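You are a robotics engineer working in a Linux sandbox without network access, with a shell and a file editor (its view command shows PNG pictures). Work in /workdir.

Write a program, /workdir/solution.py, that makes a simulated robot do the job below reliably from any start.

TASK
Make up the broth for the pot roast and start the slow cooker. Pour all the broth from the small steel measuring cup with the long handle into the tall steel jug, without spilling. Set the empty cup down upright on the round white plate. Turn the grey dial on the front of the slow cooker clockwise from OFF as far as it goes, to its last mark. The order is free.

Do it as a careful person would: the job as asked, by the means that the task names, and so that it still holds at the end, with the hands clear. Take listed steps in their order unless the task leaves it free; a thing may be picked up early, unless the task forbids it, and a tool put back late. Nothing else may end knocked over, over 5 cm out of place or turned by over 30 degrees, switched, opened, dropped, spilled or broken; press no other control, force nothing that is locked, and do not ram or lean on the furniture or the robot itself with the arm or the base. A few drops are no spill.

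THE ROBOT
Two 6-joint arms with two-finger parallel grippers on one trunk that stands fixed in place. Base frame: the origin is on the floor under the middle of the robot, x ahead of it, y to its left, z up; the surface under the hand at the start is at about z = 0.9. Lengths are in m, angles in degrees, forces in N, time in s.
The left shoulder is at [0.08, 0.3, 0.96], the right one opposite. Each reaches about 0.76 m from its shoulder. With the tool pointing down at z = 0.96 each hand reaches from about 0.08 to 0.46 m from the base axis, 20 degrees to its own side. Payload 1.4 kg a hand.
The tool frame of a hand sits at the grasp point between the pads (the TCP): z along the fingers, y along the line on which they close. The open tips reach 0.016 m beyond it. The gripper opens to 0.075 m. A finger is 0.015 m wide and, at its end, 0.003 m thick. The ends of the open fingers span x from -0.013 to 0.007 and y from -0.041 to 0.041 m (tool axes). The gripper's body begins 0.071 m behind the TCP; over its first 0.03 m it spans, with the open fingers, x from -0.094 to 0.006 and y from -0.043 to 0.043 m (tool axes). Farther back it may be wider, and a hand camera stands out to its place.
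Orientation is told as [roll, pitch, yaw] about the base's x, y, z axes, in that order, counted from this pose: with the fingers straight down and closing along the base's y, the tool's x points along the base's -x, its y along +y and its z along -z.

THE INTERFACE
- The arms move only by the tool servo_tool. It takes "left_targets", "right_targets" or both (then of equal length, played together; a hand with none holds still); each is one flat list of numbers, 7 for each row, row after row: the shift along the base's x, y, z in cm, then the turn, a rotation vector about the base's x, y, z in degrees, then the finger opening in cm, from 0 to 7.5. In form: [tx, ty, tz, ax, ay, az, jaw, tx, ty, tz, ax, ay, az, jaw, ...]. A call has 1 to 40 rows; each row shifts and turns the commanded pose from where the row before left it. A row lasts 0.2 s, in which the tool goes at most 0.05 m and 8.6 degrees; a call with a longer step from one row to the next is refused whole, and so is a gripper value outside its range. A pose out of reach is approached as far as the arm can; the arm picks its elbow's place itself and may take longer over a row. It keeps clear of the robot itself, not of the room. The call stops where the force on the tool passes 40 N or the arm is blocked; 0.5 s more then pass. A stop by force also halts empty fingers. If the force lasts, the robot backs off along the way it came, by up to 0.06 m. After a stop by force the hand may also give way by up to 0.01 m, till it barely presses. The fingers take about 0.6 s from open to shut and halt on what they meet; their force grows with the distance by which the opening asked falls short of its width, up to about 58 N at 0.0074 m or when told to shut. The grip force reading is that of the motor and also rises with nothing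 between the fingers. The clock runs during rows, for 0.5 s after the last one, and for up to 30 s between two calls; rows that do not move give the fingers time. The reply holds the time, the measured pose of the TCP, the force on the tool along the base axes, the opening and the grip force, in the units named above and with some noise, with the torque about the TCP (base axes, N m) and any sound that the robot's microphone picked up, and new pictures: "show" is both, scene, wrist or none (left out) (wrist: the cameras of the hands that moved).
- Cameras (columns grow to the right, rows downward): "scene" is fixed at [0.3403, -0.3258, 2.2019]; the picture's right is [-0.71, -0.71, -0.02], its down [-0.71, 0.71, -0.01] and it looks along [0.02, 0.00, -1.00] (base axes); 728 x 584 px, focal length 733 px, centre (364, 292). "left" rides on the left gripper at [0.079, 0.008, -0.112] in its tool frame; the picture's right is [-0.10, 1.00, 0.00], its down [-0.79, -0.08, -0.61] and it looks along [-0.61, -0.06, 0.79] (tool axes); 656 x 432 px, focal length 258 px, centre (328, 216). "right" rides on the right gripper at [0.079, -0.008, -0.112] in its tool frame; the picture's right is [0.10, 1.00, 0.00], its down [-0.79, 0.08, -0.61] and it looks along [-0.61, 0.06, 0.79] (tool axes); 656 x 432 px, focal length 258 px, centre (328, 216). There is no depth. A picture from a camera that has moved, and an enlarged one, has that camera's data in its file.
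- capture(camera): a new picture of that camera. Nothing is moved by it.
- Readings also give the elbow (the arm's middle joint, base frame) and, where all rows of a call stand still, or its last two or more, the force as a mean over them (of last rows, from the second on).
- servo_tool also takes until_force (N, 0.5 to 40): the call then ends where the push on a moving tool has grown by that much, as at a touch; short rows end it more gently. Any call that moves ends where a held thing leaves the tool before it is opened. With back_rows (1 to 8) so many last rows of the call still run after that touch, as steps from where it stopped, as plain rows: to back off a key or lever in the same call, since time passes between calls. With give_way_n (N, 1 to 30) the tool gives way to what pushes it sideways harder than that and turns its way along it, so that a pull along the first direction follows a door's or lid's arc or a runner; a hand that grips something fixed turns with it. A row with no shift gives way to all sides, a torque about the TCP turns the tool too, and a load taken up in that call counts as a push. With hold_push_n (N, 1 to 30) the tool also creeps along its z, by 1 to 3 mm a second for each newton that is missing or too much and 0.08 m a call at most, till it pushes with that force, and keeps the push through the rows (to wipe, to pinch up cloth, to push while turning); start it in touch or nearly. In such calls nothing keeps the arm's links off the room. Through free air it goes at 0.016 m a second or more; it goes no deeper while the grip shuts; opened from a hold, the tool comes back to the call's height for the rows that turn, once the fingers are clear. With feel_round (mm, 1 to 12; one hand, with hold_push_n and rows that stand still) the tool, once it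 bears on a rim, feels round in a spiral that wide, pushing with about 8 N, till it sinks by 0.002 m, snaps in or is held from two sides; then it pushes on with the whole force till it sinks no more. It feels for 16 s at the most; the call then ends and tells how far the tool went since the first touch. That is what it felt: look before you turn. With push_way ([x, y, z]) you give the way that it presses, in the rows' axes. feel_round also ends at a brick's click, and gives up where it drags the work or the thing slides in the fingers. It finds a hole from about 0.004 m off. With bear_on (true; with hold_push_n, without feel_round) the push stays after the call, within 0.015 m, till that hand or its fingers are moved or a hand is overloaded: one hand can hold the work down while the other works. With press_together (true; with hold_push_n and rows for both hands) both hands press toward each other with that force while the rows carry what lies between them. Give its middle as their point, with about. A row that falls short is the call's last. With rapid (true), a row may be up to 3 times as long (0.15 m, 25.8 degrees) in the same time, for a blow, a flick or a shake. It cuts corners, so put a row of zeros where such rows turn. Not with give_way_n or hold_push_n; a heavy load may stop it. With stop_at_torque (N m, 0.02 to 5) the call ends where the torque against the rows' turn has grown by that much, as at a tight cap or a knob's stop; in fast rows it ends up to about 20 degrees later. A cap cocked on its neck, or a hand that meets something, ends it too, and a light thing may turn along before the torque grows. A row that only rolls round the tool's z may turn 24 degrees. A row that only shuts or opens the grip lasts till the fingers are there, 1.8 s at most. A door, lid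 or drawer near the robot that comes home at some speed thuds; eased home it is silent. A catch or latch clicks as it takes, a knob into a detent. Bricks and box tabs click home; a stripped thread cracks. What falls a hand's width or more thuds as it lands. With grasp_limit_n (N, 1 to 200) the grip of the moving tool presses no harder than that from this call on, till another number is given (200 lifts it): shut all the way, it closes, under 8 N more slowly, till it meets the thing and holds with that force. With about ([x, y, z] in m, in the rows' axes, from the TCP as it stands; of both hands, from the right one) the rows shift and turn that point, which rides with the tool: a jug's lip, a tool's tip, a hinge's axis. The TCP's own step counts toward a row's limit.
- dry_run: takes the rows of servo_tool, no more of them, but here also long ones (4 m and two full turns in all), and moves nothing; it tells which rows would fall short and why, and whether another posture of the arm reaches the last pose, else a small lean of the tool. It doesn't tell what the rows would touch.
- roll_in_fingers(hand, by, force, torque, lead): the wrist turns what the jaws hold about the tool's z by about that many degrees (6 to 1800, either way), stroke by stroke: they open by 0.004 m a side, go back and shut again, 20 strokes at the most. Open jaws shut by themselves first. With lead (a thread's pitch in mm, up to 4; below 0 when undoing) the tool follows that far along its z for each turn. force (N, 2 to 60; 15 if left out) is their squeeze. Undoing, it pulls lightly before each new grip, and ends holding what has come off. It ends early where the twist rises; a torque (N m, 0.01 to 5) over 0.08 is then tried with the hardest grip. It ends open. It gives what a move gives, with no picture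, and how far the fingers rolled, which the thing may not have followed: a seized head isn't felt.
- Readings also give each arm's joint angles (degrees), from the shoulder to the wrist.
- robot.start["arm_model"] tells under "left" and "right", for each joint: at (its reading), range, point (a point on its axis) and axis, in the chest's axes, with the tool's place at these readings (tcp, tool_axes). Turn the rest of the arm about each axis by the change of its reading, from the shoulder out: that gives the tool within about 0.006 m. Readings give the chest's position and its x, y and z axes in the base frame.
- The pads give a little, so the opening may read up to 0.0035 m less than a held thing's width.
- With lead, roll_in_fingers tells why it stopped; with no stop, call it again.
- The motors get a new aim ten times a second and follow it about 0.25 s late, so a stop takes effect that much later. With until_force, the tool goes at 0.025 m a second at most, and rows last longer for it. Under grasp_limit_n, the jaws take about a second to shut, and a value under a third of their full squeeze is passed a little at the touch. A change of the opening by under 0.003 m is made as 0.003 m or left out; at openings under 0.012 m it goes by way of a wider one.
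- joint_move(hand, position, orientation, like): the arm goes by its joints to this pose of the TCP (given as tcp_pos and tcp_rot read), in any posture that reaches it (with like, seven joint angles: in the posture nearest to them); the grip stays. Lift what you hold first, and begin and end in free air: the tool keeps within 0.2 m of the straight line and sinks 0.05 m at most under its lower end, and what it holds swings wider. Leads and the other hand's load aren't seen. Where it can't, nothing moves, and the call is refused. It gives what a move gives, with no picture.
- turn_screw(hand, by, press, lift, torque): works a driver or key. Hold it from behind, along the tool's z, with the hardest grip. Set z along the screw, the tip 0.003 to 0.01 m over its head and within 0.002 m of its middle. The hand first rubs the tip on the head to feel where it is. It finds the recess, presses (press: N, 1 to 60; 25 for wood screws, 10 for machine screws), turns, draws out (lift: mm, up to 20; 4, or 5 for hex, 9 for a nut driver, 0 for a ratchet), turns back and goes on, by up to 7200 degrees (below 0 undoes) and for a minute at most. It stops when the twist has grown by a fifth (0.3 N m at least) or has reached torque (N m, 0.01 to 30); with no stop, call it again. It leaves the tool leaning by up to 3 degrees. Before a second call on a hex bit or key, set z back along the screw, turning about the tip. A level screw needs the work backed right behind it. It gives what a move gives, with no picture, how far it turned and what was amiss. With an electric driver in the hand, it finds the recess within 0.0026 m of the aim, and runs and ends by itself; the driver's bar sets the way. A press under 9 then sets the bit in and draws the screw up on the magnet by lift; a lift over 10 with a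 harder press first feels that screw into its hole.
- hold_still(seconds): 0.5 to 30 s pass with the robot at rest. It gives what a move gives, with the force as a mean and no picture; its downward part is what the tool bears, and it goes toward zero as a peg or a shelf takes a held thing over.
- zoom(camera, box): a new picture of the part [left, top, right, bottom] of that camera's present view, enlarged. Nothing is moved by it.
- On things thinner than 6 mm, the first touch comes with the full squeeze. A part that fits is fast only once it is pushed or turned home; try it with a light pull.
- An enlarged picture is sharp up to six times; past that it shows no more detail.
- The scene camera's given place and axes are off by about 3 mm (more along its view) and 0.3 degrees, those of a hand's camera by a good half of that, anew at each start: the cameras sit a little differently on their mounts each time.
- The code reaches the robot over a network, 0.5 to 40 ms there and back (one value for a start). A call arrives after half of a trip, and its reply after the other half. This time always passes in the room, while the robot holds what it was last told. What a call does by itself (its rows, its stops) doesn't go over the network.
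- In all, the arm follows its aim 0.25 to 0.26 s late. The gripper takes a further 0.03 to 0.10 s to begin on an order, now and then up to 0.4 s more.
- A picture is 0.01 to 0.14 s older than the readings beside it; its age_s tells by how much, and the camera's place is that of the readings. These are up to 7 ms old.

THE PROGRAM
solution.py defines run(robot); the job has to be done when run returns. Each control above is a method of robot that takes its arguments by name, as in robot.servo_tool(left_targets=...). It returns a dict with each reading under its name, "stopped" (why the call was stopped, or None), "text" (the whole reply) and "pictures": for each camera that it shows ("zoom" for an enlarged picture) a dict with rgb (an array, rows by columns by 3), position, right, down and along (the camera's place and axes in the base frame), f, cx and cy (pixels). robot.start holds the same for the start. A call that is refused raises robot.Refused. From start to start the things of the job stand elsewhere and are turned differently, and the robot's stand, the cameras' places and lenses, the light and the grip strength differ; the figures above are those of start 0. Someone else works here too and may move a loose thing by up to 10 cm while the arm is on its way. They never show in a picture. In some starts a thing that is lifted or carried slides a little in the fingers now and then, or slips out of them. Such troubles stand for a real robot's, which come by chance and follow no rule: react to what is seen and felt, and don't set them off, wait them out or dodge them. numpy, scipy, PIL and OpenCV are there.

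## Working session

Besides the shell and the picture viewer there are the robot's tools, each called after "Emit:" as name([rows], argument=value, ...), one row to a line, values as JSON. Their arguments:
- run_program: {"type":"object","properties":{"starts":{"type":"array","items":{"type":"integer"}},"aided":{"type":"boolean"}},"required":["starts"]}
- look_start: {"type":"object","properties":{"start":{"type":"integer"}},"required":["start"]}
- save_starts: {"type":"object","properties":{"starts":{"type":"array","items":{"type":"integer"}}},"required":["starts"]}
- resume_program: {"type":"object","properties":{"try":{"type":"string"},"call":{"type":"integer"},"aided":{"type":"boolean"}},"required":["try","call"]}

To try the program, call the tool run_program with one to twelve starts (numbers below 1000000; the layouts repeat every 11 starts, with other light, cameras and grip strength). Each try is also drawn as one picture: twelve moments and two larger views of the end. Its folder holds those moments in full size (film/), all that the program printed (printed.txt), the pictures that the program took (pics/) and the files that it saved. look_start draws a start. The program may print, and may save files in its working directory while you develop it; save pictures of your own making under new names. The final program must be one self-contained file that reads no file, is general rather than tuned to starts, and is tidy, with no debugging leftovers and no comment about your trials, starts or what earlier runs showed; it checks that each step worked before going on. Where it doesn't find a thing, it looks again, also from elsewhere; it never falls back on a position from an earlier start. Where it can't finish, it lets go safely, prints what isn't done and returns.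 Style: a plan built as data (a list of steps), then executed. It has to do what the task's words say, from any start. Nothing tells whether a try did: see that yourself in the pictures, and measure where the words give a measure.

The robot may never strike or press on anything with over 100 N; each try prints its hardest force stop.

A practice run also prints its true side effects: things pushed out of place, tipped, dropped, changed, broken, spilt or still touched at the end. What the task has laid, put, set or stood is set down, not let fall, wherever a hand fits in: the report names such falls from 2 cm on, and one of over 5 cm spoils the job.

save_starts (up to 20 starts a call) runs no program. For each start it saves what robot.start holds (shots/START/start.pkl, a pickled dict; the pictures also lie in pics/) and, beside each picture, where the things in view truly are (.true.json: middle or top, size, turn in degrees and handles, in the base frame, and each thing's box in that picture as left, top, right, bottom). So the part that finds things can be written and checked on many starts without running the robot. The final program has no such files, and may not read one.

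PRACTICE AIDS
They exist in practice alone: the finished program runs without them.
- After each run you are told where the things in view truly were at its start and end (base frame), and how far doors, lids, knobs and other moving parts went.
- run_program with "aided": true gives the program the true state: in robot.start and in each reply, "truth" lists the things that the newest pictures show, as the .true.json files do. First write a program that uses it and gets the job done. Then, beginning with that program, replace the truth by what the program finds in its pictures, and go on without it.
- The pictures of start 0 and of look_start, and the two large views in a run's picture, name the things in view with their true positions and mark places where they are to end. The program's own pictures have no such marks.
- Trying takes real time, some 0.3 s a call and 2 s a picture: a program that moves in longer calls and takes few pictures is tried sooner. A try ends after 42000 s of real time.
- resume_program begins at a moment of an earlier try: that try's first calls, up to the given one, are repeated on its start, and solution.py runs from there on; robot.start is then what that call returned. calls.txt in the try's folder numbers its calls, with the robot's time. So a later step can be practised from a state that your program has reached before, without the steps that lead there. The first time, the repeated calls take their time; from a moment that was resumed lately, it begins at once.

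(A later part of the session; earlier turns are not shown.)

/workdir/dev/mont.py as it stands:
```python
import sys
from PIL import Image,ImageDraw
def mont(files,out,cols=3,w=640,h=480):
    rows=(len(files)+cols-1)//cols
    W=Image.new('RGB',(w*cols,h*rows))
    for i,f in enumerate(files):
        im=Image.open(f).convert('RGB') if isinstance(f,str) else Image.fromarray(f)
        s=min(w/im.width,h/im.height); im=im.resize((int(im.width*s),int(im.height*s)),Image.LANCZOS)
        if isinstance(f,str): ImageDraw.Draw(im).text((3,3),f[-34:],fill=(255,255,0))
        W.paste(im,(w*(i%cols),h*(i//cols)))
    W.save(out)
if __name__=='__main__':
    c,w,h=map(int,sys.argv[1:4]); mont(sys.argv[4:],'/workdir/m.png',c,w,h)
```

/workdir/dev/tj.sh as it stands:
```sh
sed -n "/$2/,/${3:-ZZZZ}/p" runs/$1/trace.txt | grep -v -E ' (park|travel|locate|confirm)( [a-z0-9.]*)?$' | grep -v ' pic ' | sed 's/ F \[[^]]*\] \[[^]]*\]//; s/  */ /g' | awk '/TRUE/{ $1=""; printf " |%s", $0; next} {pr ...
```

```bash
cd /workdir; sh dev/tj.sh 034_start136 'STEP pour' 'STEP set' | cut -c1-130 | tail -62; grep "pic " runs/034_start136/trace.txt | cut -c1-130 | sed -n '10,26p'
```

```text
 30.1 jug [ 0.682 -0.138 1.027] yaw -90 merit 0.58
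 30.1 confirm plate 0.02
 30.1 plate [0.618 0.281 0.92 ] yaw 0 merit 0.64
 30.1 sight merit 0.56 shift [-14.444 -2.395 2.131] turn [ 0.1 -0.1 -2.1]
 30.1 learn [ 0.4 0.8 -0.2 -0.9 -0.9 -0.9] [ 6. -2. -0.]
 34.0 l # 19 9 [0.69 0.104 1.011] err [1. 0. 5.] [ 0. -0.3 0.7] gap 0.0 39.0 
 35.9 l # 20 7 [0.706 0.1 0.974] err [ 1. -3. 3.] [-0.2 -0.5 -0. ] gap 0.0 38.8 
 36.7 l # 21 1 [0.707 0.102 0.975] err [ 2. -1. 3.] [-0.4 -0.5 -0.3] gap 0.0 39.1 
 37.4 l # 22 1 [0.707 0.103 0.972] err [2. 0. 1.] [ 0.1 -0.4 0.2] gap 0.0 39.4 
 39.0 l # 23 5 [0.718 0.103 0.942] err [-3. 1. -6.] [0.5 0.8 0.2] gap 0.0 39.1 
 39.7 l # 24 1 [0.724 0.103 0.95 ] err [3. 1. 3.] [-0.2 -0.5 -0. ] gap 0.0 39.5 
 40.6 l # 25 1 [0.722 0.103 0.945] err [ 1. 1. -2.] [-0. 0.2 -0. ] gap 0.0 39.6 
 42.4 l # 26 6 [0.69 0.116 0.938] err [ 3. -2. -9.] [-0. 0. 0.3] gap 0.0 39.5 
 43.4 l # 27 2 [0.684 0.118 0.94 ] err [-2. -0. -7.] [ 0.1 0.8 -0.1] gap 0.0 39.3 
 45.1 l # 28 6 [0.649 0.124 0.947] err [1. 4. 0.] [-0. 0.3 -0.2] gap 0.0 39.4 
 45.9 l # 29 1 [0.649 0.124 0.947] err [ 0. 4. -0.] [ 0.1 -0.2 0.2] gap 0.0 39.7 
 47.6 l # 30 6 [0.616 0.109 0.952] err [4. 1. 5.] [-0.1 -1. 0.3] gap 0.0 39.4 
 48.5 l # 31 1 [0.615 0.108 0.952] err [3. 0. 4.] [-0.2 -1. 0.5] gap 0.0 38.7 
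 50.3 l # 32 6 [0.581 0.082 0.942] err [-3. -1. -6.] [ 0.3 0.9 -0.4] gap 0.0 40.0 
 51.0 l # 33 1 [0.58 0.082 0.941] err [-4. -0. -6.] [ 0.4 0.8 -0.1] gap 0.0 39.3 
 54.2 l # 34 13 [0.551 0.083 1.004] err [-1. -1. -2.] [ 0. 0.4 -0.3] gap 0.0 39.4 
 60.0 l # 35 25 [0.174 0.489 1.118] err [ 4. -1. -2.] [-0.2 -0.4 -0.4] gap 0.0 39.5 
 60.0 cup [0.669 0.049 0.951] yaw 173 merit 0.97
 60.0 safest take the cup: right risk 0.35 cost 0.85 lean 90 at [ 0.102 0. -0.001]
 60.0 lift_cup
 68.3 r # 37 31 [0.607 0.01 1.052] err [2. 2. 6.] [ 0. 0.1 -0.4] gap 0.0359 0.0 
 68.3 confirm cup 0.008
 68.3 cup [0.669 0.049 0.951] yaw 173 merit 0.88
 68.3 confirm jug 0.02
 68.3 jug [ 0.682 -0.138 1.027] yaw -90 merit 0.58
 68.3 confirm plate 0.02
 68.3 plate [0.618 0.28 0.92 ] yaw 2 merit 0.63
 68.3 sight merit 0.72 shift [ -3.999 -2.916 -24.625] turn [ 0.6 3.2 -1.8]
 68.3 learn [ 0. -1. -0.7 -0.7 -1.2 -2.2] [-1. -2. 0.]
 72.4 r # 42 11 [0.521 0.031 0.968] err [-1. -0. -2.] [-0.5 -0.5 0.9] gap 0.0359 0.1 
 73.3 r # 43 2 [0.522 0.031 0.957] err [ 0. 0. -3.] [-0.8 -0.3 0.8] gap 0.0359 0.0 
 74.1 r # 44 1 [0.52 0.031 0.957] err [-1. 0. -3.] [ 0. 0.2 -0.1] gap 0.0359 0.0 
 75.0 r # 45 2 [0.521 0.031 0.947] err [-1. 0. -3.] [-0. 0.2 -0.1] gap 0.0359 0.1 
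 75.8 r # 46 1 [0.52 0.032 0.947] err [-2. 1. -3.] [-0. 0.2 -0.1] gap 0.0359 0.1 
 76.6 r # 47 1 [0.52 0.032 0.947] err [-1. 0. -3.] [-0. 0.2 -0.1] gap 0.0359 0.0 
 76.6 cup [0.669 0.049 0.951] yaw 173 merit 0.97
 79.2 r # 49 8 [0.566 0.063 0.955] err [-1. 2. 5.] [ 0.9 -0.8 -0.1] gap 0.0359 0.0 
 79.9 r # 50 1 [0.568 0.062 0.95 ] err [1. 1. 0.] [-0.2 0.1 0.2] gap 0.0359 0.1 
 81.3 r # 51 3 [0.569 0.063 0.953] err [1. 1. 3.] [ 0.2 -0.7 0.3] gap 0.0023 51.0 
 82.2 r # 52 2 [0.569 0.062 0.956] err [ 1. 1. -6.] [-0.2 -0.1 0.2] gap 0.0023 50.7 
 83.6 r # 53 4 [0.567 0.061 0.956] err [ -0. -0. -29.] [-2.9 4.5 0.2] gap 0.0023 50.9 
 85.1 r # 54 5 [0.568 0.06 0.97 ] err [ 0. -2. -15.] [-0.5 1.7 -0.2] gap 0.0023 51.1 
 86.3 r # 55 3 [0.568 0.06 0.979] err [ 0. -2. -6.] [-0.1 0.7 -0.1] gap 0.0023 51.1 
 87.0 r # 56 1 [0.568 0.061 0.986] err [ 1. -0. 1.] [ 0.1 -0.4 -0.1] gap 0.0023 50.8 
 87.0 safest pour: right risk 0.00 cost 0.00 lean 90 at [ 0.102 0. -0.001]
 92.1 r # 57 22 [ 0.579 -0.044 1.126] err [ 2. 2. 29.] [ 0.2 -3.3 0.3] gap 0.0023 51.3 
 92.9 r # 58 1 [ 0.579 -0.044 1.126] err [ 2. 2. 29.] [ 0.2 -3.3 0.3] gap 0.0023 51.0 
 94.4 r # 59 5 [ 0.577 -0.047 1.097] err [-0. -1. 0.] [-0.1 -0.6 -0.4] gap 0.0023 50.7 
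 94.4 find_rim [ 0.673 -0.101 1.099] yaw 2 merit 0.69
 94.4 line_up [ 0.004 -0.009 0. ]
 95.5 r # 61 2 [ 0.573 -0.042 1.094] err [ 0. -5. -3.] [-0.3 -0.3 -0.5] gap 0.0023 50.8 
 96.3 r # 62 1 [ 0.572 -0.035 1.094] err [-1. 1. -3.] [-0.4 -0.1 0. ] gap 0.0023 51.3 
 97.0 r # 63 1 [ 0.573 -0.035 1.096] err [ 0. 1. -1.] [-0.1 0.1 0. ] gap 0.0023 51.0 
 104.8 r # 64 36 [ 0.618 -0.2 1.157] err [1. 4. 9.] [-0.3 3.1 -2.7] gap 0.0023 51.2 
 108.8 r # 65 17 [ 0.573 -0.037 1.114] err [ 0. 0. 17.] [ 1.3 -1.6 -0.1] gap 0.0023 50.7 
 108.8 find_rim [ 0.666 -0.098 1.117] yaw 2 merit 0.69
 108.8 STEP set the empty cup on the plate
  30.1    pic p10_sz # 15 cup ([0.649, 0.073, 0.926], 86.0, 0) jug ([0.675, -0.16, 0.964], 89.0, 0) dial -60.0
  30.1    pic p11_sz # 16 cup ([0.649, 0.073, 0.926], 86.0, 0) jug ([0.675, -0.16, 0.964], 89.0, 0) dial -60.0
  30.1    pic p12_sz # 17 cup ([0.649, 0.073, 0.926], 86.0, 0) jug ([0.675, -0.16, 0.964], 89.0, 0) dial -60.0
  30.1    pic p13_l # 18 cup ([0.649, 0.073, 0.926], 86.0, 0) jug ([0.675, -0.16, 0.964], 89.0, 0) dial -60.0
  60.0    pic p14_sz # 36 cup ([0.619, 0.055, 0.926], 172.0, 0) jug ([0.675, -0.16, 0.964], 89.0, 0) dial -60.0
  68.3    pic p15_sz # 38 cup ([0.619, 0.055, 0.926], 172.0, 0) jug ([0.675, -0.16, 0.964], 89.0, 0) dial -60.0
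  68.3    pic p16_sz # 39 cup ([0.619, 0.055, 0.926], 172.0, 0) jug ([0.675, -0.16, 0.964], 89.0, 0) dial -60.0
  68.3    pic p17_sz # 40 cup ([0.619, 0.055, 0.926], 172.0, 0) jug ([0.675, -0.16, 0.964], 89.0, 0) dial -60.0
  68.3    pic p18_r # 41 cup ([0.619, 0.055, 0.926], 172.0, 0) jug ([0.675, -0.16, 0.964], 89.0, 0) dial -60.0
  76.6    pic p19_sz # 48 cup ([0.619, 0.055, 0.926], 172.0, 0) jug ([0.675, -0.16, 0.964], 89.0, 0) dial -60.0
  94.4    pic p20_sz # 60 cup ([0.629, -0.08, 1.076], 152.0, 2) jug ([0.675, -0.16, 0.964], 89.0, 0) dial -60.0
 108.8    pic p21_sz # 66 cup ([0.625, -0.074, 1.093], 149.0, 4) jug ([0.675, -0.16, 0.964], 89.0, 0) dial -60.0
 108.8    pic p22_sz # 67 cup ([0.625, -0.074, 1.093], 149.0, 4) jug ([0.675, -0.16, 0.964], 89.0, 0) dial -60.0
 118.3    pic p23_sz # 72 cup ([0.584, 0.269, 0.972], -168.0, 2) jug ([0.675, -0.16, 0.964], 89.0, 0) dial -60.0
 139.6    pic p24_sz # 84 cup ([0.572, 0.274, 0.932], -169.0, 0) jug ([0.675, -0.16, 0.964], 89.0, 0) dial -60.0
 139.6    pic p25_sz # 85 cup ([0.572, 0.274, 0.932], -169.0, 0) jug ([0.675, -0.16, 0.964], 89.0, 0) dial -60.0
 139.6    pic p26_sz # 86 cup ([0.572, 0.274, 0.932], -169.0, 0) jug ([0.675, -0.16, 0.964], 89.0, 0) dial -60.0
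```

View /workdir/runs/034_start136/film.png

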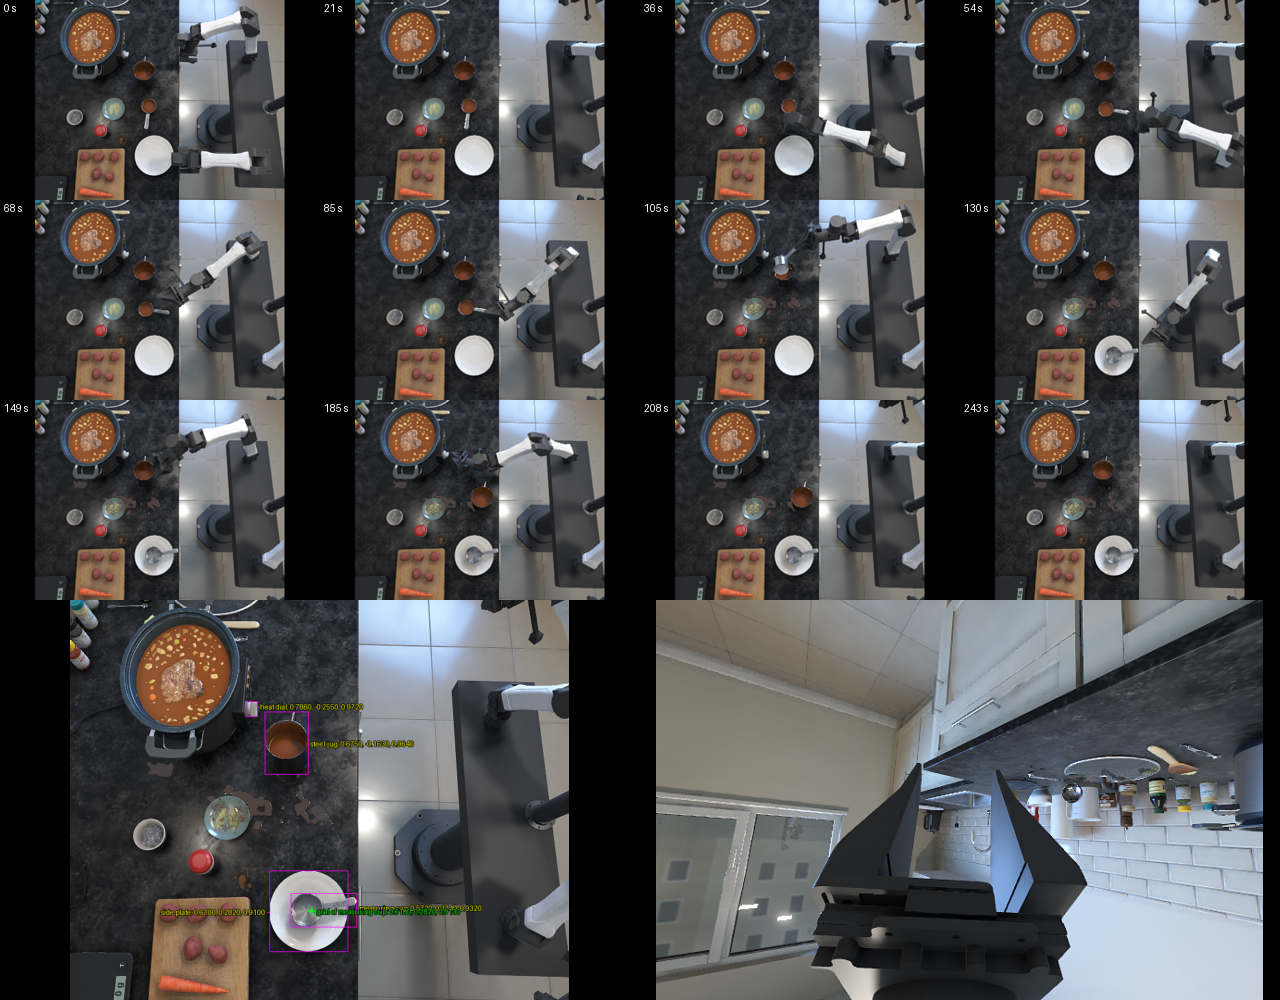

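```bash
cd /workdir; ls runs/034_start136 runs/034_start136/film | head -100; sed -n 45,66p runs/034_start136/calls.txt
```

```text
runs/034_start136:
calls.txt
film
film.png
p01_s.jpg
p01_s.pkl
p02_sz.jpg
p02_sz.pkl
p03_sz.jpg
p03_sz.pkl
p04_sz.jpg
p04_sz.pkl
p05_sz.jpg
p05_sz.pkl
p06_sz.jpg
p06_sz.pkl
p07_sz.jpg
p07_sz.pkl
p08_sz.jpg
p08_sz.pkl
p09_sz.jpg
p09_sz.pkl
p10_sz.jpg
p10_sz.pkl
p11_sz.jpg
p11_sz.pkl
p12_sz.jpg
p12_sz.pkl
p13_l.jpg
p13_l.pkl
p14_sz.jpg
p14_sz.pkl
p15_sz.jpg
p15_sz.pkl
p16_sz.jpg
p16_sz.pkl
p17_sz.jpg
p17_sz.pkl
p18_r.jpg
p18_r.pkl
p19_sz.jpg
p19_sz.pkl
p20_sz.jpg
p20_sz.pkl
p21_sz.jpg
p21_sz.pkl
p22_sz.jpg
p22_sz.pkl
p23_sz.jpg
p23_sz.pkl
p24_sz.jpg
p24_sz.pkl
p25_sz.jpg
p25_sz.pkl
p26_sz.jpg
p26_sz.pkl
p27_sz.jpg
p27_sz.pkl
p28_sz.jpg
p28_sz.pkl
p29_sz.jpg
p29_sz.pkl
p30_r.jpg
p30_r.pkl
p31_sz.jpg
p31_sz.pkl
p32_r.jpg
p32_r.pkl
p33_rz.jpg
p33_rz.pkl
p34_r.jpg
p34_r.pkl
p35_rz.jpg
p35_rz.pkl
p36_sz.jpg
p36_sz.pkl
p37_sz.jpg
p37_sz.pkl
p38_sz.jpg
p38_sz.pkl
p39_sz.jpg
p39_sz.pkl
p40_r.jpg
p40_r.pkl
p41_sz.jpg
p41_sz.pkl
p42_sz.jpg
p42_sz.pkl
p43_sz.jpg
p43_sz.pkl
p44_sz.jpg
p44_sz.pkl
pics
printed.txt
solution.py
trace.txt

runs/034_start136/film:
00_0s.png
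01_21s.png
45 75.0 s servo_tool
46 75.8 s servo_tool
47 76.6 s servo_tool
48 76.6 s zoom
49 79.2 s servo_tool
50 79.9 s servo_tool
51 81.3 s servo_tool
52 82.2 s servo_tool
53 83.6 s servo_tool
54 85.1 s servo_tool
55 86.3 s servo_tool
56 87.0 s servo_tool
57 92.1 s servo_tool
58 92.9 s servo_tool
59 94.4 s servo_tool
60 94.5 s zoom
61 95.5 s servo_tool
62 96.3 s servo_tool
63 97.0 s servo_tool
64 104.8 s servo_tool
65 108.8 s servo_tool
66 108.8 s zoom
```

```bash
cd /workdir; sh dev/tj.sh runs/034_start136 44 66; cat src/e_motion.py
```

```text
# ---------------------------------------------------------------------------- moving an arm

ROW_TIME, ROWS_A_CALL = 0.2, 40
BRISK, STEADY, GENTLE = (0.2, 40.0), (0.09, 20.0), (0.035, 12.0)
LOST_MOTION = 0.012
MILLIMETRES = np.repeat([1000.0, 2.0], 3)  # what a metre of shift and a degree of turn come to at the hand


class Arm:
    """A soft arm. `goal` is where its tool should be and `pose` where it is reckoned to be.

    `bias` is what the joints' readings and the scene camera's place are off by, as far as the hand's
    camera has shown it. `windup` is what has been added to the command to make up for friction and
    a load's weight.
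    """
    BIAS_SPREAD = np.array([1.0, 1.2, 1.5, 2.5, 2.5, 3.0, 0.006, 0.006, 0.001])
    SIGHT_SPREAD = np.array([0.0005, 0.0005, 0.0005, 1.2, 1.2, 1.2])

    def __init__(self, robot, side):
        self.robot, self.side, self.jaw, self.bias = robot, side, WIDE_OPEN, np.zeros(9)
        self.read(robot.start)
        self.anchor()

    def read(self, reply):
        axes = Rotation.from_euler('xyz', reply[f'{self.side}_tcp_rot'], degrees=True).as_matrix() @ FINGERS_DOWN
        self.reading = Pose(np.array(reply[f'{self.side}_tcp_pos']), axes)
        self.gap, self.squeeze = reply[f'{self.side}_finger_gap'], reply[f'{self.side}_grasp_force']

    def anchor(self):
        """Take the tool to be where it is told to be."""
        self.goal, self.windup = self.pose, np.zeros(6)

    def start_afresh(self):
        """Count on from where the tool has got to."""
        self.goal, self.windup = self.pose, self.windup + difference(self.pose, self.goal)

    def set_bias(self, bias):
        self.start_afresh()
        self.bias = bias
        self.goal = self.pose

    def effects(self, reading, point):
        return np.hstack([joint_effects(self.side, reading, point), np.eye(6, 3)])

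    def error(self, reading):
        return self.effects(reading, reading.p) @ self.bias

    @property
    def pose(self):
        return self.reading.moved(self.error(self.reading))

    def aim(self, pose):
        """What the arm reads when its tool is at a pose."""
        return pose.moved(-self.error(pose.moved(-self.error(pose))))

    def learn(self, seeming, real):
        """Put the likeliest share of the blame on each joint for a thing seen off its place."""
        effects = self.effects(self.reading, self.reading.p + seeming.p - self.pose.p)
        spread = effects * self.BIAS_SPREAD ** 2
        expected = spread @ effects.T + np.diag(self.SIGHT_SPREAD ** 2)
        self.set_bias(self.bias + spread.T @ np.linalg.solve(expected, difference(seeming, real)))

    def send(self, moves, pace=GENTLE, pause=0, **options):
        """Make moves, each a shift and a turn, at no more than a pace of metres and degrees a second.

        Tells whether all were made: a call ends at a row that is out of reach.
        """
        rows = []
        for move in moves:
            seconds = max(np.linalg.norm(move[:3]) / pace[0], np.linalg.norm(move[3:]) / pace[1], 1e-6)
            count = int(np.ceil(seconds / ROW_TIME))
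            rows += [np.r_[100 * move[:3] / count, move[3:] / count, 100 * self.jaw]] * count
        rows += [np.r_[np.zeros(6), 100 * self.jaw]] * pause
        for first in range(0, len(rows), ROWS_A_CALL):
            targets = np.concatenate(rows[first:first + ROWS_A_CALL]).tolist()
            reply = self.robot.servo_tool(**{f'{self.side}_targets': targets}, show='none', **options)
            self.read(reply)
            if reply['stopped'] or 'out of reach' in reply['text']:
                self.anchor()
                if reply['stopped']:
                    raise Trouble(f"the {self.side} arm was stopped: {reply['stopped']}")
                return False
        return True

    def follow(self, poses, pace=GENTLE, pause=0, unwind=False):
        """Go through poses, leaving out any that prove to be out of reach."""
        while poses:
            aims = [self.aim(pose) for pose in (self.goal, *poses)]
            relief = self.windup * unwind
            self.goal, self.windup = poses[-1], self.windup - relief
            if self.send([difference(a, b) - relief / len(poses) for a, b in zip(aims, aims[1:])], pace, pause):
                return
            nearest = np.argmin([np.linalg.norm(difference(self.pose, pose) * MILLIMETRES) for pose in poses])
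            poses = poses[nearest + 1:]

    def reach(self, goal, pace=GENTLE, tries=3):
        """Go to a pose and work off what the arm falls short by."""
        self.follow([goal], pace)
        for _ in range(tries):
            miss = difference(self.pose, goal)
            if np.linalg.norm(miss[:3]) < 0.0025 and np.linalg.norm(miss[3:]) < 1.2:
                return
            self.start_afresh()
            self.follow([goal])
        if np.linalg.norm(goal.p - self.pose.p) > 0.025:
            raise Trouble(f'the {self.side} hand does not get to its place')

    def grip(self, jaw, force=200):
        self.jaw = jaw
        self.send([], pause=3, grasp_limit_n=force)

    def set_down(self, goal):
        """Lower a load till what is under it bears it."""
        self.reach(raised(goal, 0.016), tries=2)
        self.follow([raised(goal, 0.006)], unwind=True)
        for _ in range(12):
            before = self.pose.p[2]
            self.follow([raised(self.goal, -0.005)])
            if before - self.pose.p[2] < 0.002 and self.pose.p[2] - self.goal.p[2] > 0.008:
                self.follow([raised(self.goal, 0.006)])
                return
        raise Trouble('nothing takes the load over')

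    def retreat(self):
        """Draw the open fingers back along their length and lift them. Drawing back lets the arm sag."""
        self.start_afresh()
        start = raised(self.goal, LOST_MOTION)
        self.follow([start, backed(start)])
        self.follow([withdrawn(backed(start, 0.02))], STEADY)sed: can't read runs/runs/034_start136/trace.txt: No such file or directory
```

```bash
cd /workdir; cat src/f_job.py
```

```text
# ---------------------------------------------------------------------------- the job

FINDERS = {'cooker': find_cooker, 'jug': find_jug, 'cup': find_cup, 'plate': find_plate}
OUTLINES = {'cooker': PANEL, 'jug': JUG_RIM, 'cup': CUP_OUTLINE, 'plate': PLATE_RIM}
CLOSE_MERITS = {'cooker': 0.15, 'jug': 0.35, 'cup': 0.48, 'plate': 0.28}
LOOSE = ('cup', 'jug', 'plate')
HELD_GAPS = {'jug': (0.0008, 0.016), 'cup': (0.0004, 0.008)}
JAWS = {'jug': JUG_JAW, 'cup': CUP_JAW}


def around(point, reach=0.16):
    return dict(low=point[:2] - reach, high=point[:2] + reach)


@dataclass(frozen=True)
class Load:
    """A thing in a hand, with the tool's pose on it and the grip force with which it was taken."""
    name: str
    arm: Arm
    grip: Pose
    squeeze: float

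    @property
    def held(self):
        """Thin sheet may sink wholly into the pads, but the grip force drops only when it is gone."""
        return self.arm.gap > 0.0004 or self.arm.squeeze > 0.9 * self.squeeze


class Cook:
    def __init__(self, robot):
        self.robot = robot
        self.arms = {side: Arm(robot, side) for side in SIDES}
        self.overview = View(robot.start['pictures']['scene'])
        self.scene = {}
        self.load = None
        self.jug_home = None
        self.poured = False

    # ------------------------------------------------------------------------ looking

    def view(self, camera, picture):
        arm = self.arms.get(camera)
        return View(picture, arm.pose @ arm.reading.inverse()) if arm else View(picture)

    def capture(self, camera):
        return self.view(camera, self.robot.capture(camera=camera)['pictures'][camera])

    def zoom(self, camera, view, point, reach):
        return self.view(camera, self.robot.zoom(camera=camera, box=view.box(point, reach))['pictures']['zoom'])

    def close_up(self, point, reach):
        return self.zoom('scene', self.overview, point, reach)

    def glance(self, name, near):
        """The pose of a thing if the scene camera shows it near a pose."""
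        found = FINDERS[name](self.close_up(near.p, 0.2), **around(near.p))
        return found and found[0]

    def search(self, name):
        """Poses in which a thing is seen, from the handiest look on."""
        if name in self.scene:
            yield self.glance(name, self.scene[name])
        for rank in range(3):
            self.clear_hands(rank)
            found = FINDERS[name](self.capture('scene'))
            yield found and self.glance(name, found[0])
        yield self.look_out(name)

    def look_out(self, name):
        """Sweep the counter with the free hands' cameras. They place only those things well that lie close below."""
        found = []
        for arm in self.arms.values():
            if not self.grip_of(arm):
                for tool in lookouts(arm.side):
                    self.travel(arm, tool, WIDE_OPEN)
                    found.append(FINDERS[name](self.capture(arm.side), **around(backed(tool, -0.12).p, 0.19)))
                self.park(arm)
        found = likeliest(filter(None, found), CLOSE_MERITS[name])
        return found and found[0]

    def locate(self, name):
        for pose in self.search(name):
            if pose:
                self.scene[name] = pose
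                return pose
        raise Trouble(f'the {name} is not to be seen')

    def confirm(self, name, within=0.008):
        """Make sure that nobody has moved a thing, as far as the arms let that be seen."""
        seen = self.glance(name, self.scene[name])
        if seen and apart(seen, self.scene[name]) > within:
            self.scene[name] = seen
            raise Trouble(f'the {name} has been moved')

    def sight(self, arm, name, spot):
        """Let the hand's camera show how the hand stands to a spot on a thing."""
        thing, view = self.scene[name], self.capture(arm.side)
        if name == 'cooker':
            view = self.zoom(arm.side, view, thing.carry(-0.04 * Y[None])[0], 0.1)
        found = sight(view, OUTLINES[name], thing, arm.pose.p)
        if not found:
            raise Trouble(f'the {name} is not where it was')
        arm.learn(found[0] @ Pose(spot), thing @ Pose(spot))
        return view, found[0]

    def line_up(self, name, cup):
        """How far the held cup truly is from this pose; None if the jug or plate under it has been moved."""
        thing = self.scene[name]
        if not self.overview.sees(thing.p):
            return np.zeros(3)
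        view = self.close_up((cup.p + thing.p) / 2, 0.17)
        seen = settle(view, OUTLINES[name], thing)
        if apart(seen, thing) > 0.008 or view.match(OUTLINES[name], seen) < 0.2:
            return None
        rim = find_rim(view, cup.p)
        return flat(rim[0].p - cup.p) if rim else np.zeros(3)

    def cup_on_plate(self):
        plate, cup = self.locate('plate'), self.scene['cup']
        rim = find_rim(self.close_up(plate.p, 0.15), cup.p)
        self.scene['cup'] = Pose(rim[0].p, cup.R) if rim else self.locate('cup')
        return apart(self.scene['cup'], plate) < 0.03

    # ------------------------------------------------------------------------ moving and handling

    def free_arm(self, side):
        if self.load:
            raise Trouble(f'the {self.load.name} is still in the hand')
        return self.arms[side]

    def grip_of(self, arm):
        return self.load.grip if self.load and self.load.arm is arm else None

    def travel(self, arm, goal, jaw=None):
        grip = self.grip_of(arm)
        if grip:
            rest = without(self.scene, 'cup')
            arm.follow(plan_route(rest, arm.side, arm.goal, goal, arm.gap, cup_in_hand(grip)), STEADY)
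        else:
            arm.start_afresh()
            arm.jaw = arm.jaw if jaw is None else jaw
            arm.follow(plan_route(self.scene, arm.side, arm.goal, goal, arm.jaw), BRISK, unwind=True)
            arm.anchor()

    def park(self, arm, rank=0):
        goal = plan_park(self.scene, self.overview, arm.side, rank, self.grip_of(arm))
        if np.linalg.norm(goal.p - arm.pose.p) > 0.04:
            self.travel(arm, goal)

    def come_near(self, arm, name, tool):
        """Bring the open hand to where its camera can show how it stands to a thing that it is to touch."""
        thing = self.scene[name]
        outline = thing.carry(OUTLINES[name][:, 0])
        self.travel(arm, plan_look(self.scene, arm.side, outline, tool, JAWS[name]), JAWS[name])
        for other in LOOSE:
            self.confirm(other, 0.008 if other == name else 0.02)
        self.sight(arm, name, (thing.inverse() @ tool).p)

    def take(self, name, arm, grip):
        arm.grip(0.0)
        arm.start_afresh()
        low, high = HELD_GAPS[name]
        if not low < arm.gap < high:
            arm.grip(JAWS[name])
            raise Trouble(f'the fingers have missed the {name}')
        self.load = Load(name, arm, grip, arm.squeeze)

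    def check_grip(self):
        if not self.load.held:
            raise Trouble(f'the {self.load.name} has slipped out of the fingers')

    def put_down(self, pose):
        self.check_grip()
        arm, tool = self.load.arm, pose @ self.load.grip
        if self.load.name == 'cup':
            arm.set_down(dipped(tool))
        else:
            arm.reach(tool, tries=2)
        self.scene[self.load.name] = pose
        self.let_go()

    def let_go(self):
        name, arm, self.load = self.load.name, self.load.arm, None
        arm.grip(JAWS[name])
        arm.retreat()
        self.park(arm)

    def move_jug(self, plan):
        arm, tool, goal = self.free_arm(plan.side), self.scene['jug'] @ plan.grip, plan.path[-1]
        self.come_near(arm, 'jug', tool)
        arm.reach(withdrawn(tool), STEADY, tries=1)
        arm.reach(tool)
        self.take('jug', arm, self.scene['jug'].inverse() @ arm.pose)
        self.jug_home = self.jug_home or self.scene['jug']
        way = raised(plan.path, JUG_RELIEF) @ self.load.grip
        arm.follow(list(way), (0.05, 10.0))
        self.put_down(goal)
        if apart(self.locate('jug'), goal) > 0.03:
            raise Trouble('the jug is not where it was to go')

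    def lift_cup(self, plan):
        arm, tool = self.free_arm(plan.side), self.scene['cup'] @ plan.grip
        above, before, at = cup_approach(tool)
        self.come_near(arm, 'cup', at)
        arm.follow([Pose(flat(above.p) + arm.goal.p[2] * Z, at.R), raised(before, 0.02)], STEADY)
        arm.reach(raised(before, 0.01), tries=1)
        arm.reach(before, tries=2)
        self.confirm('cup')
        arm.reach(at, tries=2)
        self.take('cup', arm, plan.grip)
        arm.follow([raised(at, 0.012)])
        arm.reach(raised(tool, 0.035))
        self.check_grip()

    def fetch_cup(self):
        """Take the cup by its handle, after swinging that round to where a hand can take it."""
        for _ in range(6):
            self.locate('cup')
            plan = safest(fetch_options(self.scene, not self.poured), 'take the cup')
            if plan.grip:
                return self.lift_cup(plan)
            self.swing_handle(plan)
        raise Trouble("the cup's handle does not come round")

    def swing_handle(self, stroke):
        arm, tools = self.free_arm(stroke.side), stroke.path
        self.come_near(arm, 'cup', tools[0])
        arm.jaw = 0.0
        self.travel(arm, withdrawn(tools[0]))
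        arm.reach(tools[0].shifted(0.012 * Z - 0.02 * tools[0].R[:, 2]), tries=2)
        arm.reach(tools[0], tries=2)
        for tool in tools[1:]:
            arm.reach(tool, tries=1)
        arm.follow([arm.goal.shifted(0.012 * unit(tools.p[-2] - tools.p[-1])), withdrawn(arm.goal)])
        self.park(arm)

    def rest_cup(self):
        arm, grip = self.load.arm, self.load.grip
        cup = plan_rest(self.scene, arm.side, grip, not self.poured).path
        self.travel(arm, raised(cup, 0.035) @ grip)
        self.put_down(cup)

    def recover(self):
        """Set down what is held, take the hands away, and forget what their cameras showed."""
        if self.load:
            name, arm, grip = self.load.name, self.load.arm, self.load.grip
            held = arm.pose @ grip.inverse()
            below = upright(flat(held.p) + self.scene[name].p[2] * Z, held.yaw)
            if not self.load.held:
                self.scene[name] = below
                self.let_go()
            elif name == 'jug':
                self.put_down(below)
            else:
                arm.follow(between(arm.goal, upright(held.p + 0.03 * Z, held.yaw) @ grip, SWIVEL[arm.side]), STEADY)
                self.rest_cup()
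        for arm in self.arms.values():
            if arm.pose.p[2] < COUNTER + 0.16:
                if arm.jaw == 0.0 and arm.gap > 0.003:
                    arm.grip(DIAL_JAW)
                arm.retreat()
            self.park(arm)
            arm.set_bias(0 * arm.bias)

    # ------------------------------------------------------------------------ the steps

    def raise_hands(self):
        for arm in self.arms.values():
            arm.start_afresh()
            place = flat(arm.goal.p) + (COUNTER + 0.15) * Z
            arm.follow([Pose(place, tool_axes(25.0, facing(arm.side, place)))], BRISK)
            self.park(arm)

    def survey(self):
        self.overview = self.capture('scene')
        for name, finder in FINDERS.items():
            found = finder(self.overview)
            if found:
                self.scene[name] = found[0]
            self.locate(name)
        self.scene['dial'] = self.scene['cooker']
        self.clear_hands()

    def make_room(self, planner=plan_room):
        self.locate('jug')
        plan = planner(self.scene, self.overview)
        if plan:
            self.move_jug(plan)

    def turn_dial(self):
        plan = plan_dial(self.scene)
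        arm = self.free_arm(plan.side)
        self.travel(arm, plan.path[0] @ plan.grip, DIAL_JAW)
        angle = dial_angle(*self.sight(arm, 'cooker', np.zeros(3)))[0]

        def tool(at, away=0.0):
            return on_dial(self.scene['cooker'], at) @ Pose(-away * X) @ plan.grip

        arm.follow([tool(at, HOVER) for at in np.linspace(DIAL_OFF, angle, 6)], STEADY)
        arm.reach(tool(angle, 0.024), tries=2)
        arm.reach(tool(angle))
        arm.grip(0.0, DIAL_SQUEEZE)
        if not 0.006 < arm.gap < 0.02:
            raise Trouble("the dial's rib is not between the fingers")
        arm.follow([tool(at) for at in np.linspace(angle, DIAL_LAST + DIAL_OVERTURN, 28)], (0.05, 30.0), pause=2)
        arm.follow([tool(DIAL_LAST + 3)])
        arm.grip(DIAL_JAW)
        arm.follow([tool(DIAL_LAST, HOVER)])
        angle = dial_angle(*self.sight(arm, 'cooker', np.zeros(3)))[0]
        self.park(arm)
        if angle < DIAL_LAST - 12:
            raise Trouble('the dial is short of its last mark')

    def return_jug(self):
        for _ in range(3):
            jug, home = self.locate('jug'), self.jug_home
            if not home or apart(jug, home) < 0.035 and abs(wrap(jug.yaw - home.yaw)) < 18:
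                return
            self.move_jug(plan_return(self.scene, home))
        raise Trouble('the jug does not stand as it stood')

    def tip_cup(self, cups, off):
        """Take the cup through its pouring poses and back. Tells whether it is empty then.

        What it was seen to be off by may lie in the arm or in the grip, so each gets half of it.
        """
        arm = self.load.arm
        grip = (arm.pose @ self.load.grip.inverse()).shifted(off / 2).inverse() @ arm.pose
        tools = list(cups.shifted(-off / 2) @ grip)
        arm.reach(tools[0])
        arm.follow(tools[1:], (0.1, 40.0), pause=8)
        arm.follow(tools[-3::-2], (0.12, 42.0), pause=3)
        self.check_grip()
        cup = (arm.pose @ grip.inverse()).shifted(off / 2)
        view = self.close_up(cup.p, 0.12)
        rim = find_rim(view, cup.p)
        return broth_share(view, rim[0] if rim else cup, disc(0.7 * CUP_R)) < 0.3

    def pour(self):
        if not self.load:
            self.locate('plate')
            self.locate('cup')
            self.make_room(plan_access)
            self.fetch_cup()
        arm, grip = self.load.arm, self.load.grip
        for _ in range(4):
            cups = safest([plan_pour(self.scene, arm.side, grip)], 'pour').path
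            self.travel(arm, cups[0] @ grip)
            arm.reach(arm.goal)
            self.check_grip()
            off = self.line_up('jug', arm.pose @ grip.inverse())
            if off is None:
                self.locate('jug')
            elif self.tip_cup(cups, off):
                self.poured = True
                return
        raise Trouble('there is still broth in the cup')

    def serve(self):
        for _ in range(5):
            if not self.load:
                self.fetch_cup()
            arm, grip = self.load.arm, self.load.grip
            self.locate('plate')
            plan = plan_serve(self.scene, arm.side, grip)
            if plan.risk > TOO_RISKY:
                self.rest_cup()
                continue
            self.travel(arm, raised(plan.path, 0.035) @ grip)
            arm.reach(arm.goal, tries=2)
            off = self.line_up('plate', arm.pose @ grip.inverse())
            if off is not None:
                self.put_down(plan.path.shifted(-off))
                if self.cup_on_plate():
                    return
        raise Trouble('the cup does not stand on the plate')

    def review(self):
        if not self.cup_on_plate():
            self.serve()

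    def clear_hands(self, rank=0):
        for arm in self.arms.values():
            self.park(arm, rank)


# ---------------------------------------------------------------------------- the plan

@dataclass(frozen=True)
class Step:
    goal: str
    action: callable
    needs: tuple = ()
    tries: int = 4


PLAN = [
    Step('raise the hands', Cook.raise_hands),
    Step('find the cooker, jug, cup and plate', Cook.survey, tries=2),
    Step('pour the broth into the jug', Cook.pour, (Cook.survey,)),
    Step('set the empty cup on the plate', Cook.serve, (Cook.pour,)),
    Step('make room in front of the dial', Cook.make_room, (Cook.survey,), tries=6),
    Step('turn the dial to its last mark', Cook.turn_dial, (Cook.survey,)),
    Step('put the jug back', Cook.return_jug, (Cook.survey,), tries=6),
    Step('see that the cup still stands on the plate', Cook.review, (Cook.serve,), tries=2),
    Step('take the hands clear', Cook.clear_hands),
]


def attempt(cook, step):
    """Carry a step out, again after any trouble. Tells whether it worked."""
    for _ in range(step.tries):
        for action in (step.action, Cook.recover):
            try:
                action(cook)
            except (Trouble, cook.robot.Refused) as trouble:
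                print(f'Trying to {step.goal}: {trouble}.')
            else:
                if action is step.action:
                    return True
    return False


def run(robot):
    cook, done = Cook(robot), []
    for step in PLAN:
        if all(need in done for need in step.needs) and attempt(cook, step):
            done.append(step.action)
        else:
            print(f'Not done: {step.goal}.')
```

```bash
cd /workdir; cat dev/tj.sh; sh dev/tj.sh 034_start136 47 66; ls runs/034_start136/film; cat runs/034_start136/printed.txt | head -30
```

```text
sed -n "/$2/,/${3:-ZZZZ}/p" runs/$1/trace.txt | grep -v -E ' (park|travel|locate|confirm)( [a-z0-9.]*)?$' | grep -v ' pic ' | sed 's/ F \[[^]]*\] \[[^]]*\]//; s/  */ /g' | awk '/TRUE/{ $1=""; printf " |%s", $0; next} {printf "\n%s", $0}' | sed 's/TRUE jug//; s/ stops so far.*|/ |/' | cut -c1-190

 45.1 l # 28 6 [0.649 0.124 0.947] err [1. 4. 0.] [-0. 0.3 -0.2] gap 0.0 39.4 
 45.9 l # 29 1 [0.649 0.124 0.947] err [ 0. 4. -0.] [ 0.1 -0.2 0.2] gap 0.0 39.7 
 47.6 l # 30 6 [0.616 0.109 0.952] err [4. 1. 5.] [-0.1 -1. 0.3] gap 0.0 39.4 
 48.5 l # 31 1 [0.615 0.108 0.952] err [3. 0. 4.] [-0.2 -1. 0.5] gap 0.0 38.7 
 50.3 l # 32 6 [0.581 0.082 0.942] err [-3. -1. -6.] [ 0.3 0.9 -0.4] gap 0.0 40.0 
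 51.0 l # 33 1 [0.58 0.082 0.941] err [-4. -0. -6.] [ 0.4 0.8 -0.1] gap 0.0 39.3 
 54.2 l # 34 13 [0.551 0.083 1.004] err [-1. -1. -2.] [ 0. 0.4 -0.3] gap 0.0 39.4 
 60.0 l # 35 25 [0.174 0.489 1.118] err [ 4. -1. -2.] [-0.2 -0.4 -0.4] gap 0.0 39.5 
 60.0 cup [0.669 0.049 0.951] yaw 173 merit 0.97
 75.0 r # 45 2 [0.521 0.031 0.947] err [-1. 0. -3.] [-0. 0.2 -0.1] gap 0.0359 0.1 
 75.8 r # 46 1 [0.52 0.032 0.947] err [-2. 1. -3.] [-0. 0.2 -0.1] gap 0.0359 0.1 
 76.6 r # 47 1 [0.52 0.032 0.947] err [-1. 0. -3.] [-0. 0.2 -0.1] gap 0.0359 0.0 
 76.6 cup [0.669 0.049 0.951] yaw 173 merit 0.97
 94.4 r # 59 5 [ 0.577 -0.047 1.097] err [-0. -1. 0.] [-0.1 -0.6 -0.4] gap 0.0023 50.7 
 94.4 find_rim [ 0.673 -0.101 1.099] yaw 2 merit 0.69
 94.4 line_up [ 0.004 -0.009 0. ]
 95.5 r # 61 2 [ 0.573 -0.042 1.094] err [ 0. -5. -3.] [-0.3 -0.3 -0.5] gap 0.0023 50.8 
 96.3 r # 62 1 [ 0.572 -0.035 1.094] err [-1. 1. -3.] [-0.4 -0.1 0. ] gap 0.0023 51.3 
 97.0 r # 63 1 [ 0.573 -0.035 1.096] err [ 0. 1. -1.] [-0.1 0.1 0. ] gap 0.0023 51.0 
 104.8 r # 64 36 [ 0.618 -0.2 1.157] err [1. 4. 9.] [-0.3 3.1 -2.7] gap 0.0023 51.2 
 108.8 r # 65 17 [ 0.573 -0.037 1.114] err [ 0. 0. 17.] [ 1.3 -1.6 -0.1] gap 0.0023 50.7 
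 129.6 r # 81 11 [0.474 0.212 0.956] err [ 1. 1. -20.] [-2.2 1.6 0.2] gap 0.0359 0.0 
 130.5 r # 82 2 [0.473 0.212 0.988] err [ -1. 1. -24.] [-1.9 1.4 0.3] gap 0.0359 0.0 
 139.6 r # 83 40 [ 0.173 -0.49 1.109] err [ 3. 0. -11.] [-0.5 1.5 0.9] gap 0.0359 0.1 
 139.6 plate [0.619 0.281 0.92 ] yaw 3 merit 0.60
 139.6 find_rim [0.621 0.28 0.957] yaw 2 merit 0.66
 185.3 r # 110 6 [ 0.747 -0.254 0.97 ] err [-3. 3. -3.] [-0.1 -0.2 0.2] gap 0.0363 0.0 
 186.1 r # 111 1 [ 0.751 -0.257 0.973] err [ 1. 0. -0.] [-0.2 0.2 0.2] gap 0.0363 0.0 
 187.4 r # 112 4 [ 0.775 -0.256 0.973] err [ 1. 0. -0.] [-0.1 0.5 0.3] gap 0.0363 0.0 
 189.6 r # 113 3 [ 0.776 -0.256 0.976] err [2. 0. 3.] [ 0.5 -0.3 0.1] gap 0.0109 30.3 
 196.1 r # 114 30 [ 0.776 -0.263 0.975] err [ 2. -2. 2.] [-5.3 -2.9 1.2] gap 0.0133 32.4 heard: click, click, click
 198.0 r # 115 4 [ 0.775 -0.261 0.975] err [ 1. -0. 2.] [-1. -3.2 2.3] gap 0.0117 28.7 
 199.3 r # 116 3 [ 0.776 -0.264 0.97 ] err [ 2. -3. -3.] [-0.8 -1.7 0.8] gap 0.0359 0.0 
 201.7 r # 117 9 [ 0.718 -0.262 0.958] err [ 4. 0. -15.] [0.3 0.8 0.6] gap 0.0359 0.0 
 201.7 sight merit 0.42 shift [ 0.777 -1.502 -0.544] turn [-0.5 0.9 1.2]
 201.7 learn [ 0.1 -0.9 0.8 -4.2 0.6 -1.5] [-11. -1. -0.]
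 201.7 dial_angle [59. 1.4]
 208.4 r # 120 28 [ 0.172 -0.49 1.11 ] err [ 2. 0. -10.] [ 0.3 -0.1 1.3] gap 0.0359 0.0 
 208.4 STEP put the jug back
 208.4 jug [0.587 0.002 1.027] yaw -102 merit 0.62
 208.4 safest put the jug back: right risk 0.83 cost 0.98 lean 60 at [ 0.047 0.024 -0.012]
 208.4 move_jug
 213.8 r # 122 21 [ 0.475 -0.074 1.144] err [-3. 1. 2.] [-0.2 -0.2 0.2] gap 0.0449 0.0 
 213.8 confirm cup 0.02
 213.8 cup [0.621 0.279 0.951] yaw -169 merit 0.46
 213.8 confirm jug 0.008
 213.8 jug [0.586 0. 1.027] yaw -100 merit 0.61
 213.8 confirm plate 0.02
 213.8 plate [0.619 0.281 0.92 ] yaw 3 merit 0.60
 213.8 sight merit 0.64 shift [-9.462 -9.28 2.405] turn [0.5 0.1 0.9]
 213.8 learn [ 0.4 -0.2 0.8 -5.5 1.1 -1.1] [-9. 3. -0.]
 216.8 r # 127 7 [ 0.563 -0.057 1.075] err [-3. -1. 5.] [ 0.2 -0.3 -0.3] gap 0.0449 0.0 
 217.6 r # 128 1 [ 0.567 -0.055 1.07 ] err [0. 0. 0.] [ 0. -0.3 -0.2] gap 0.0449 0.0 
 220.1 r # 129 10 [ 0.601 -0.047 1.017] err [1. 1. 2.] [ 0. -0.5 -0.2] gap 0.0449 0.0 
 221.7 r # 130 3 [ 0.601 -0.044 1.015] err [ 1. 4. -0.] [ 0.3 -0.2 0.5] gap 0.0082 51.5 
 227.6 r # 131 27 [ 0.683 -0.181 0.967] err [-23. 1. -68.] [-1.9 11.6 -0.3] gap 0.007 51.2 
 227.6 put_down
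 228.8 r # 132 3 [ 0.694 -0.184 0.996] err [-13. -1. -21.] [-0.8 4.7 -0. ] gap 0.0066 51.0 
00_0s.png
01_21s.png
02_36s.png
03_54s.png
04_68s.png
05_85s.png
06_105s.png
07_130s.png
08_149s.png
09_185s.png
10_208s.png
11_243s.png
```

```bash
cd /workdir; python3 dev/mont.py 2 700 700 runs/034_start136/p19_sz.jpg runs/034_start136/p20_sz.jpg
```

```text
(no output)
```

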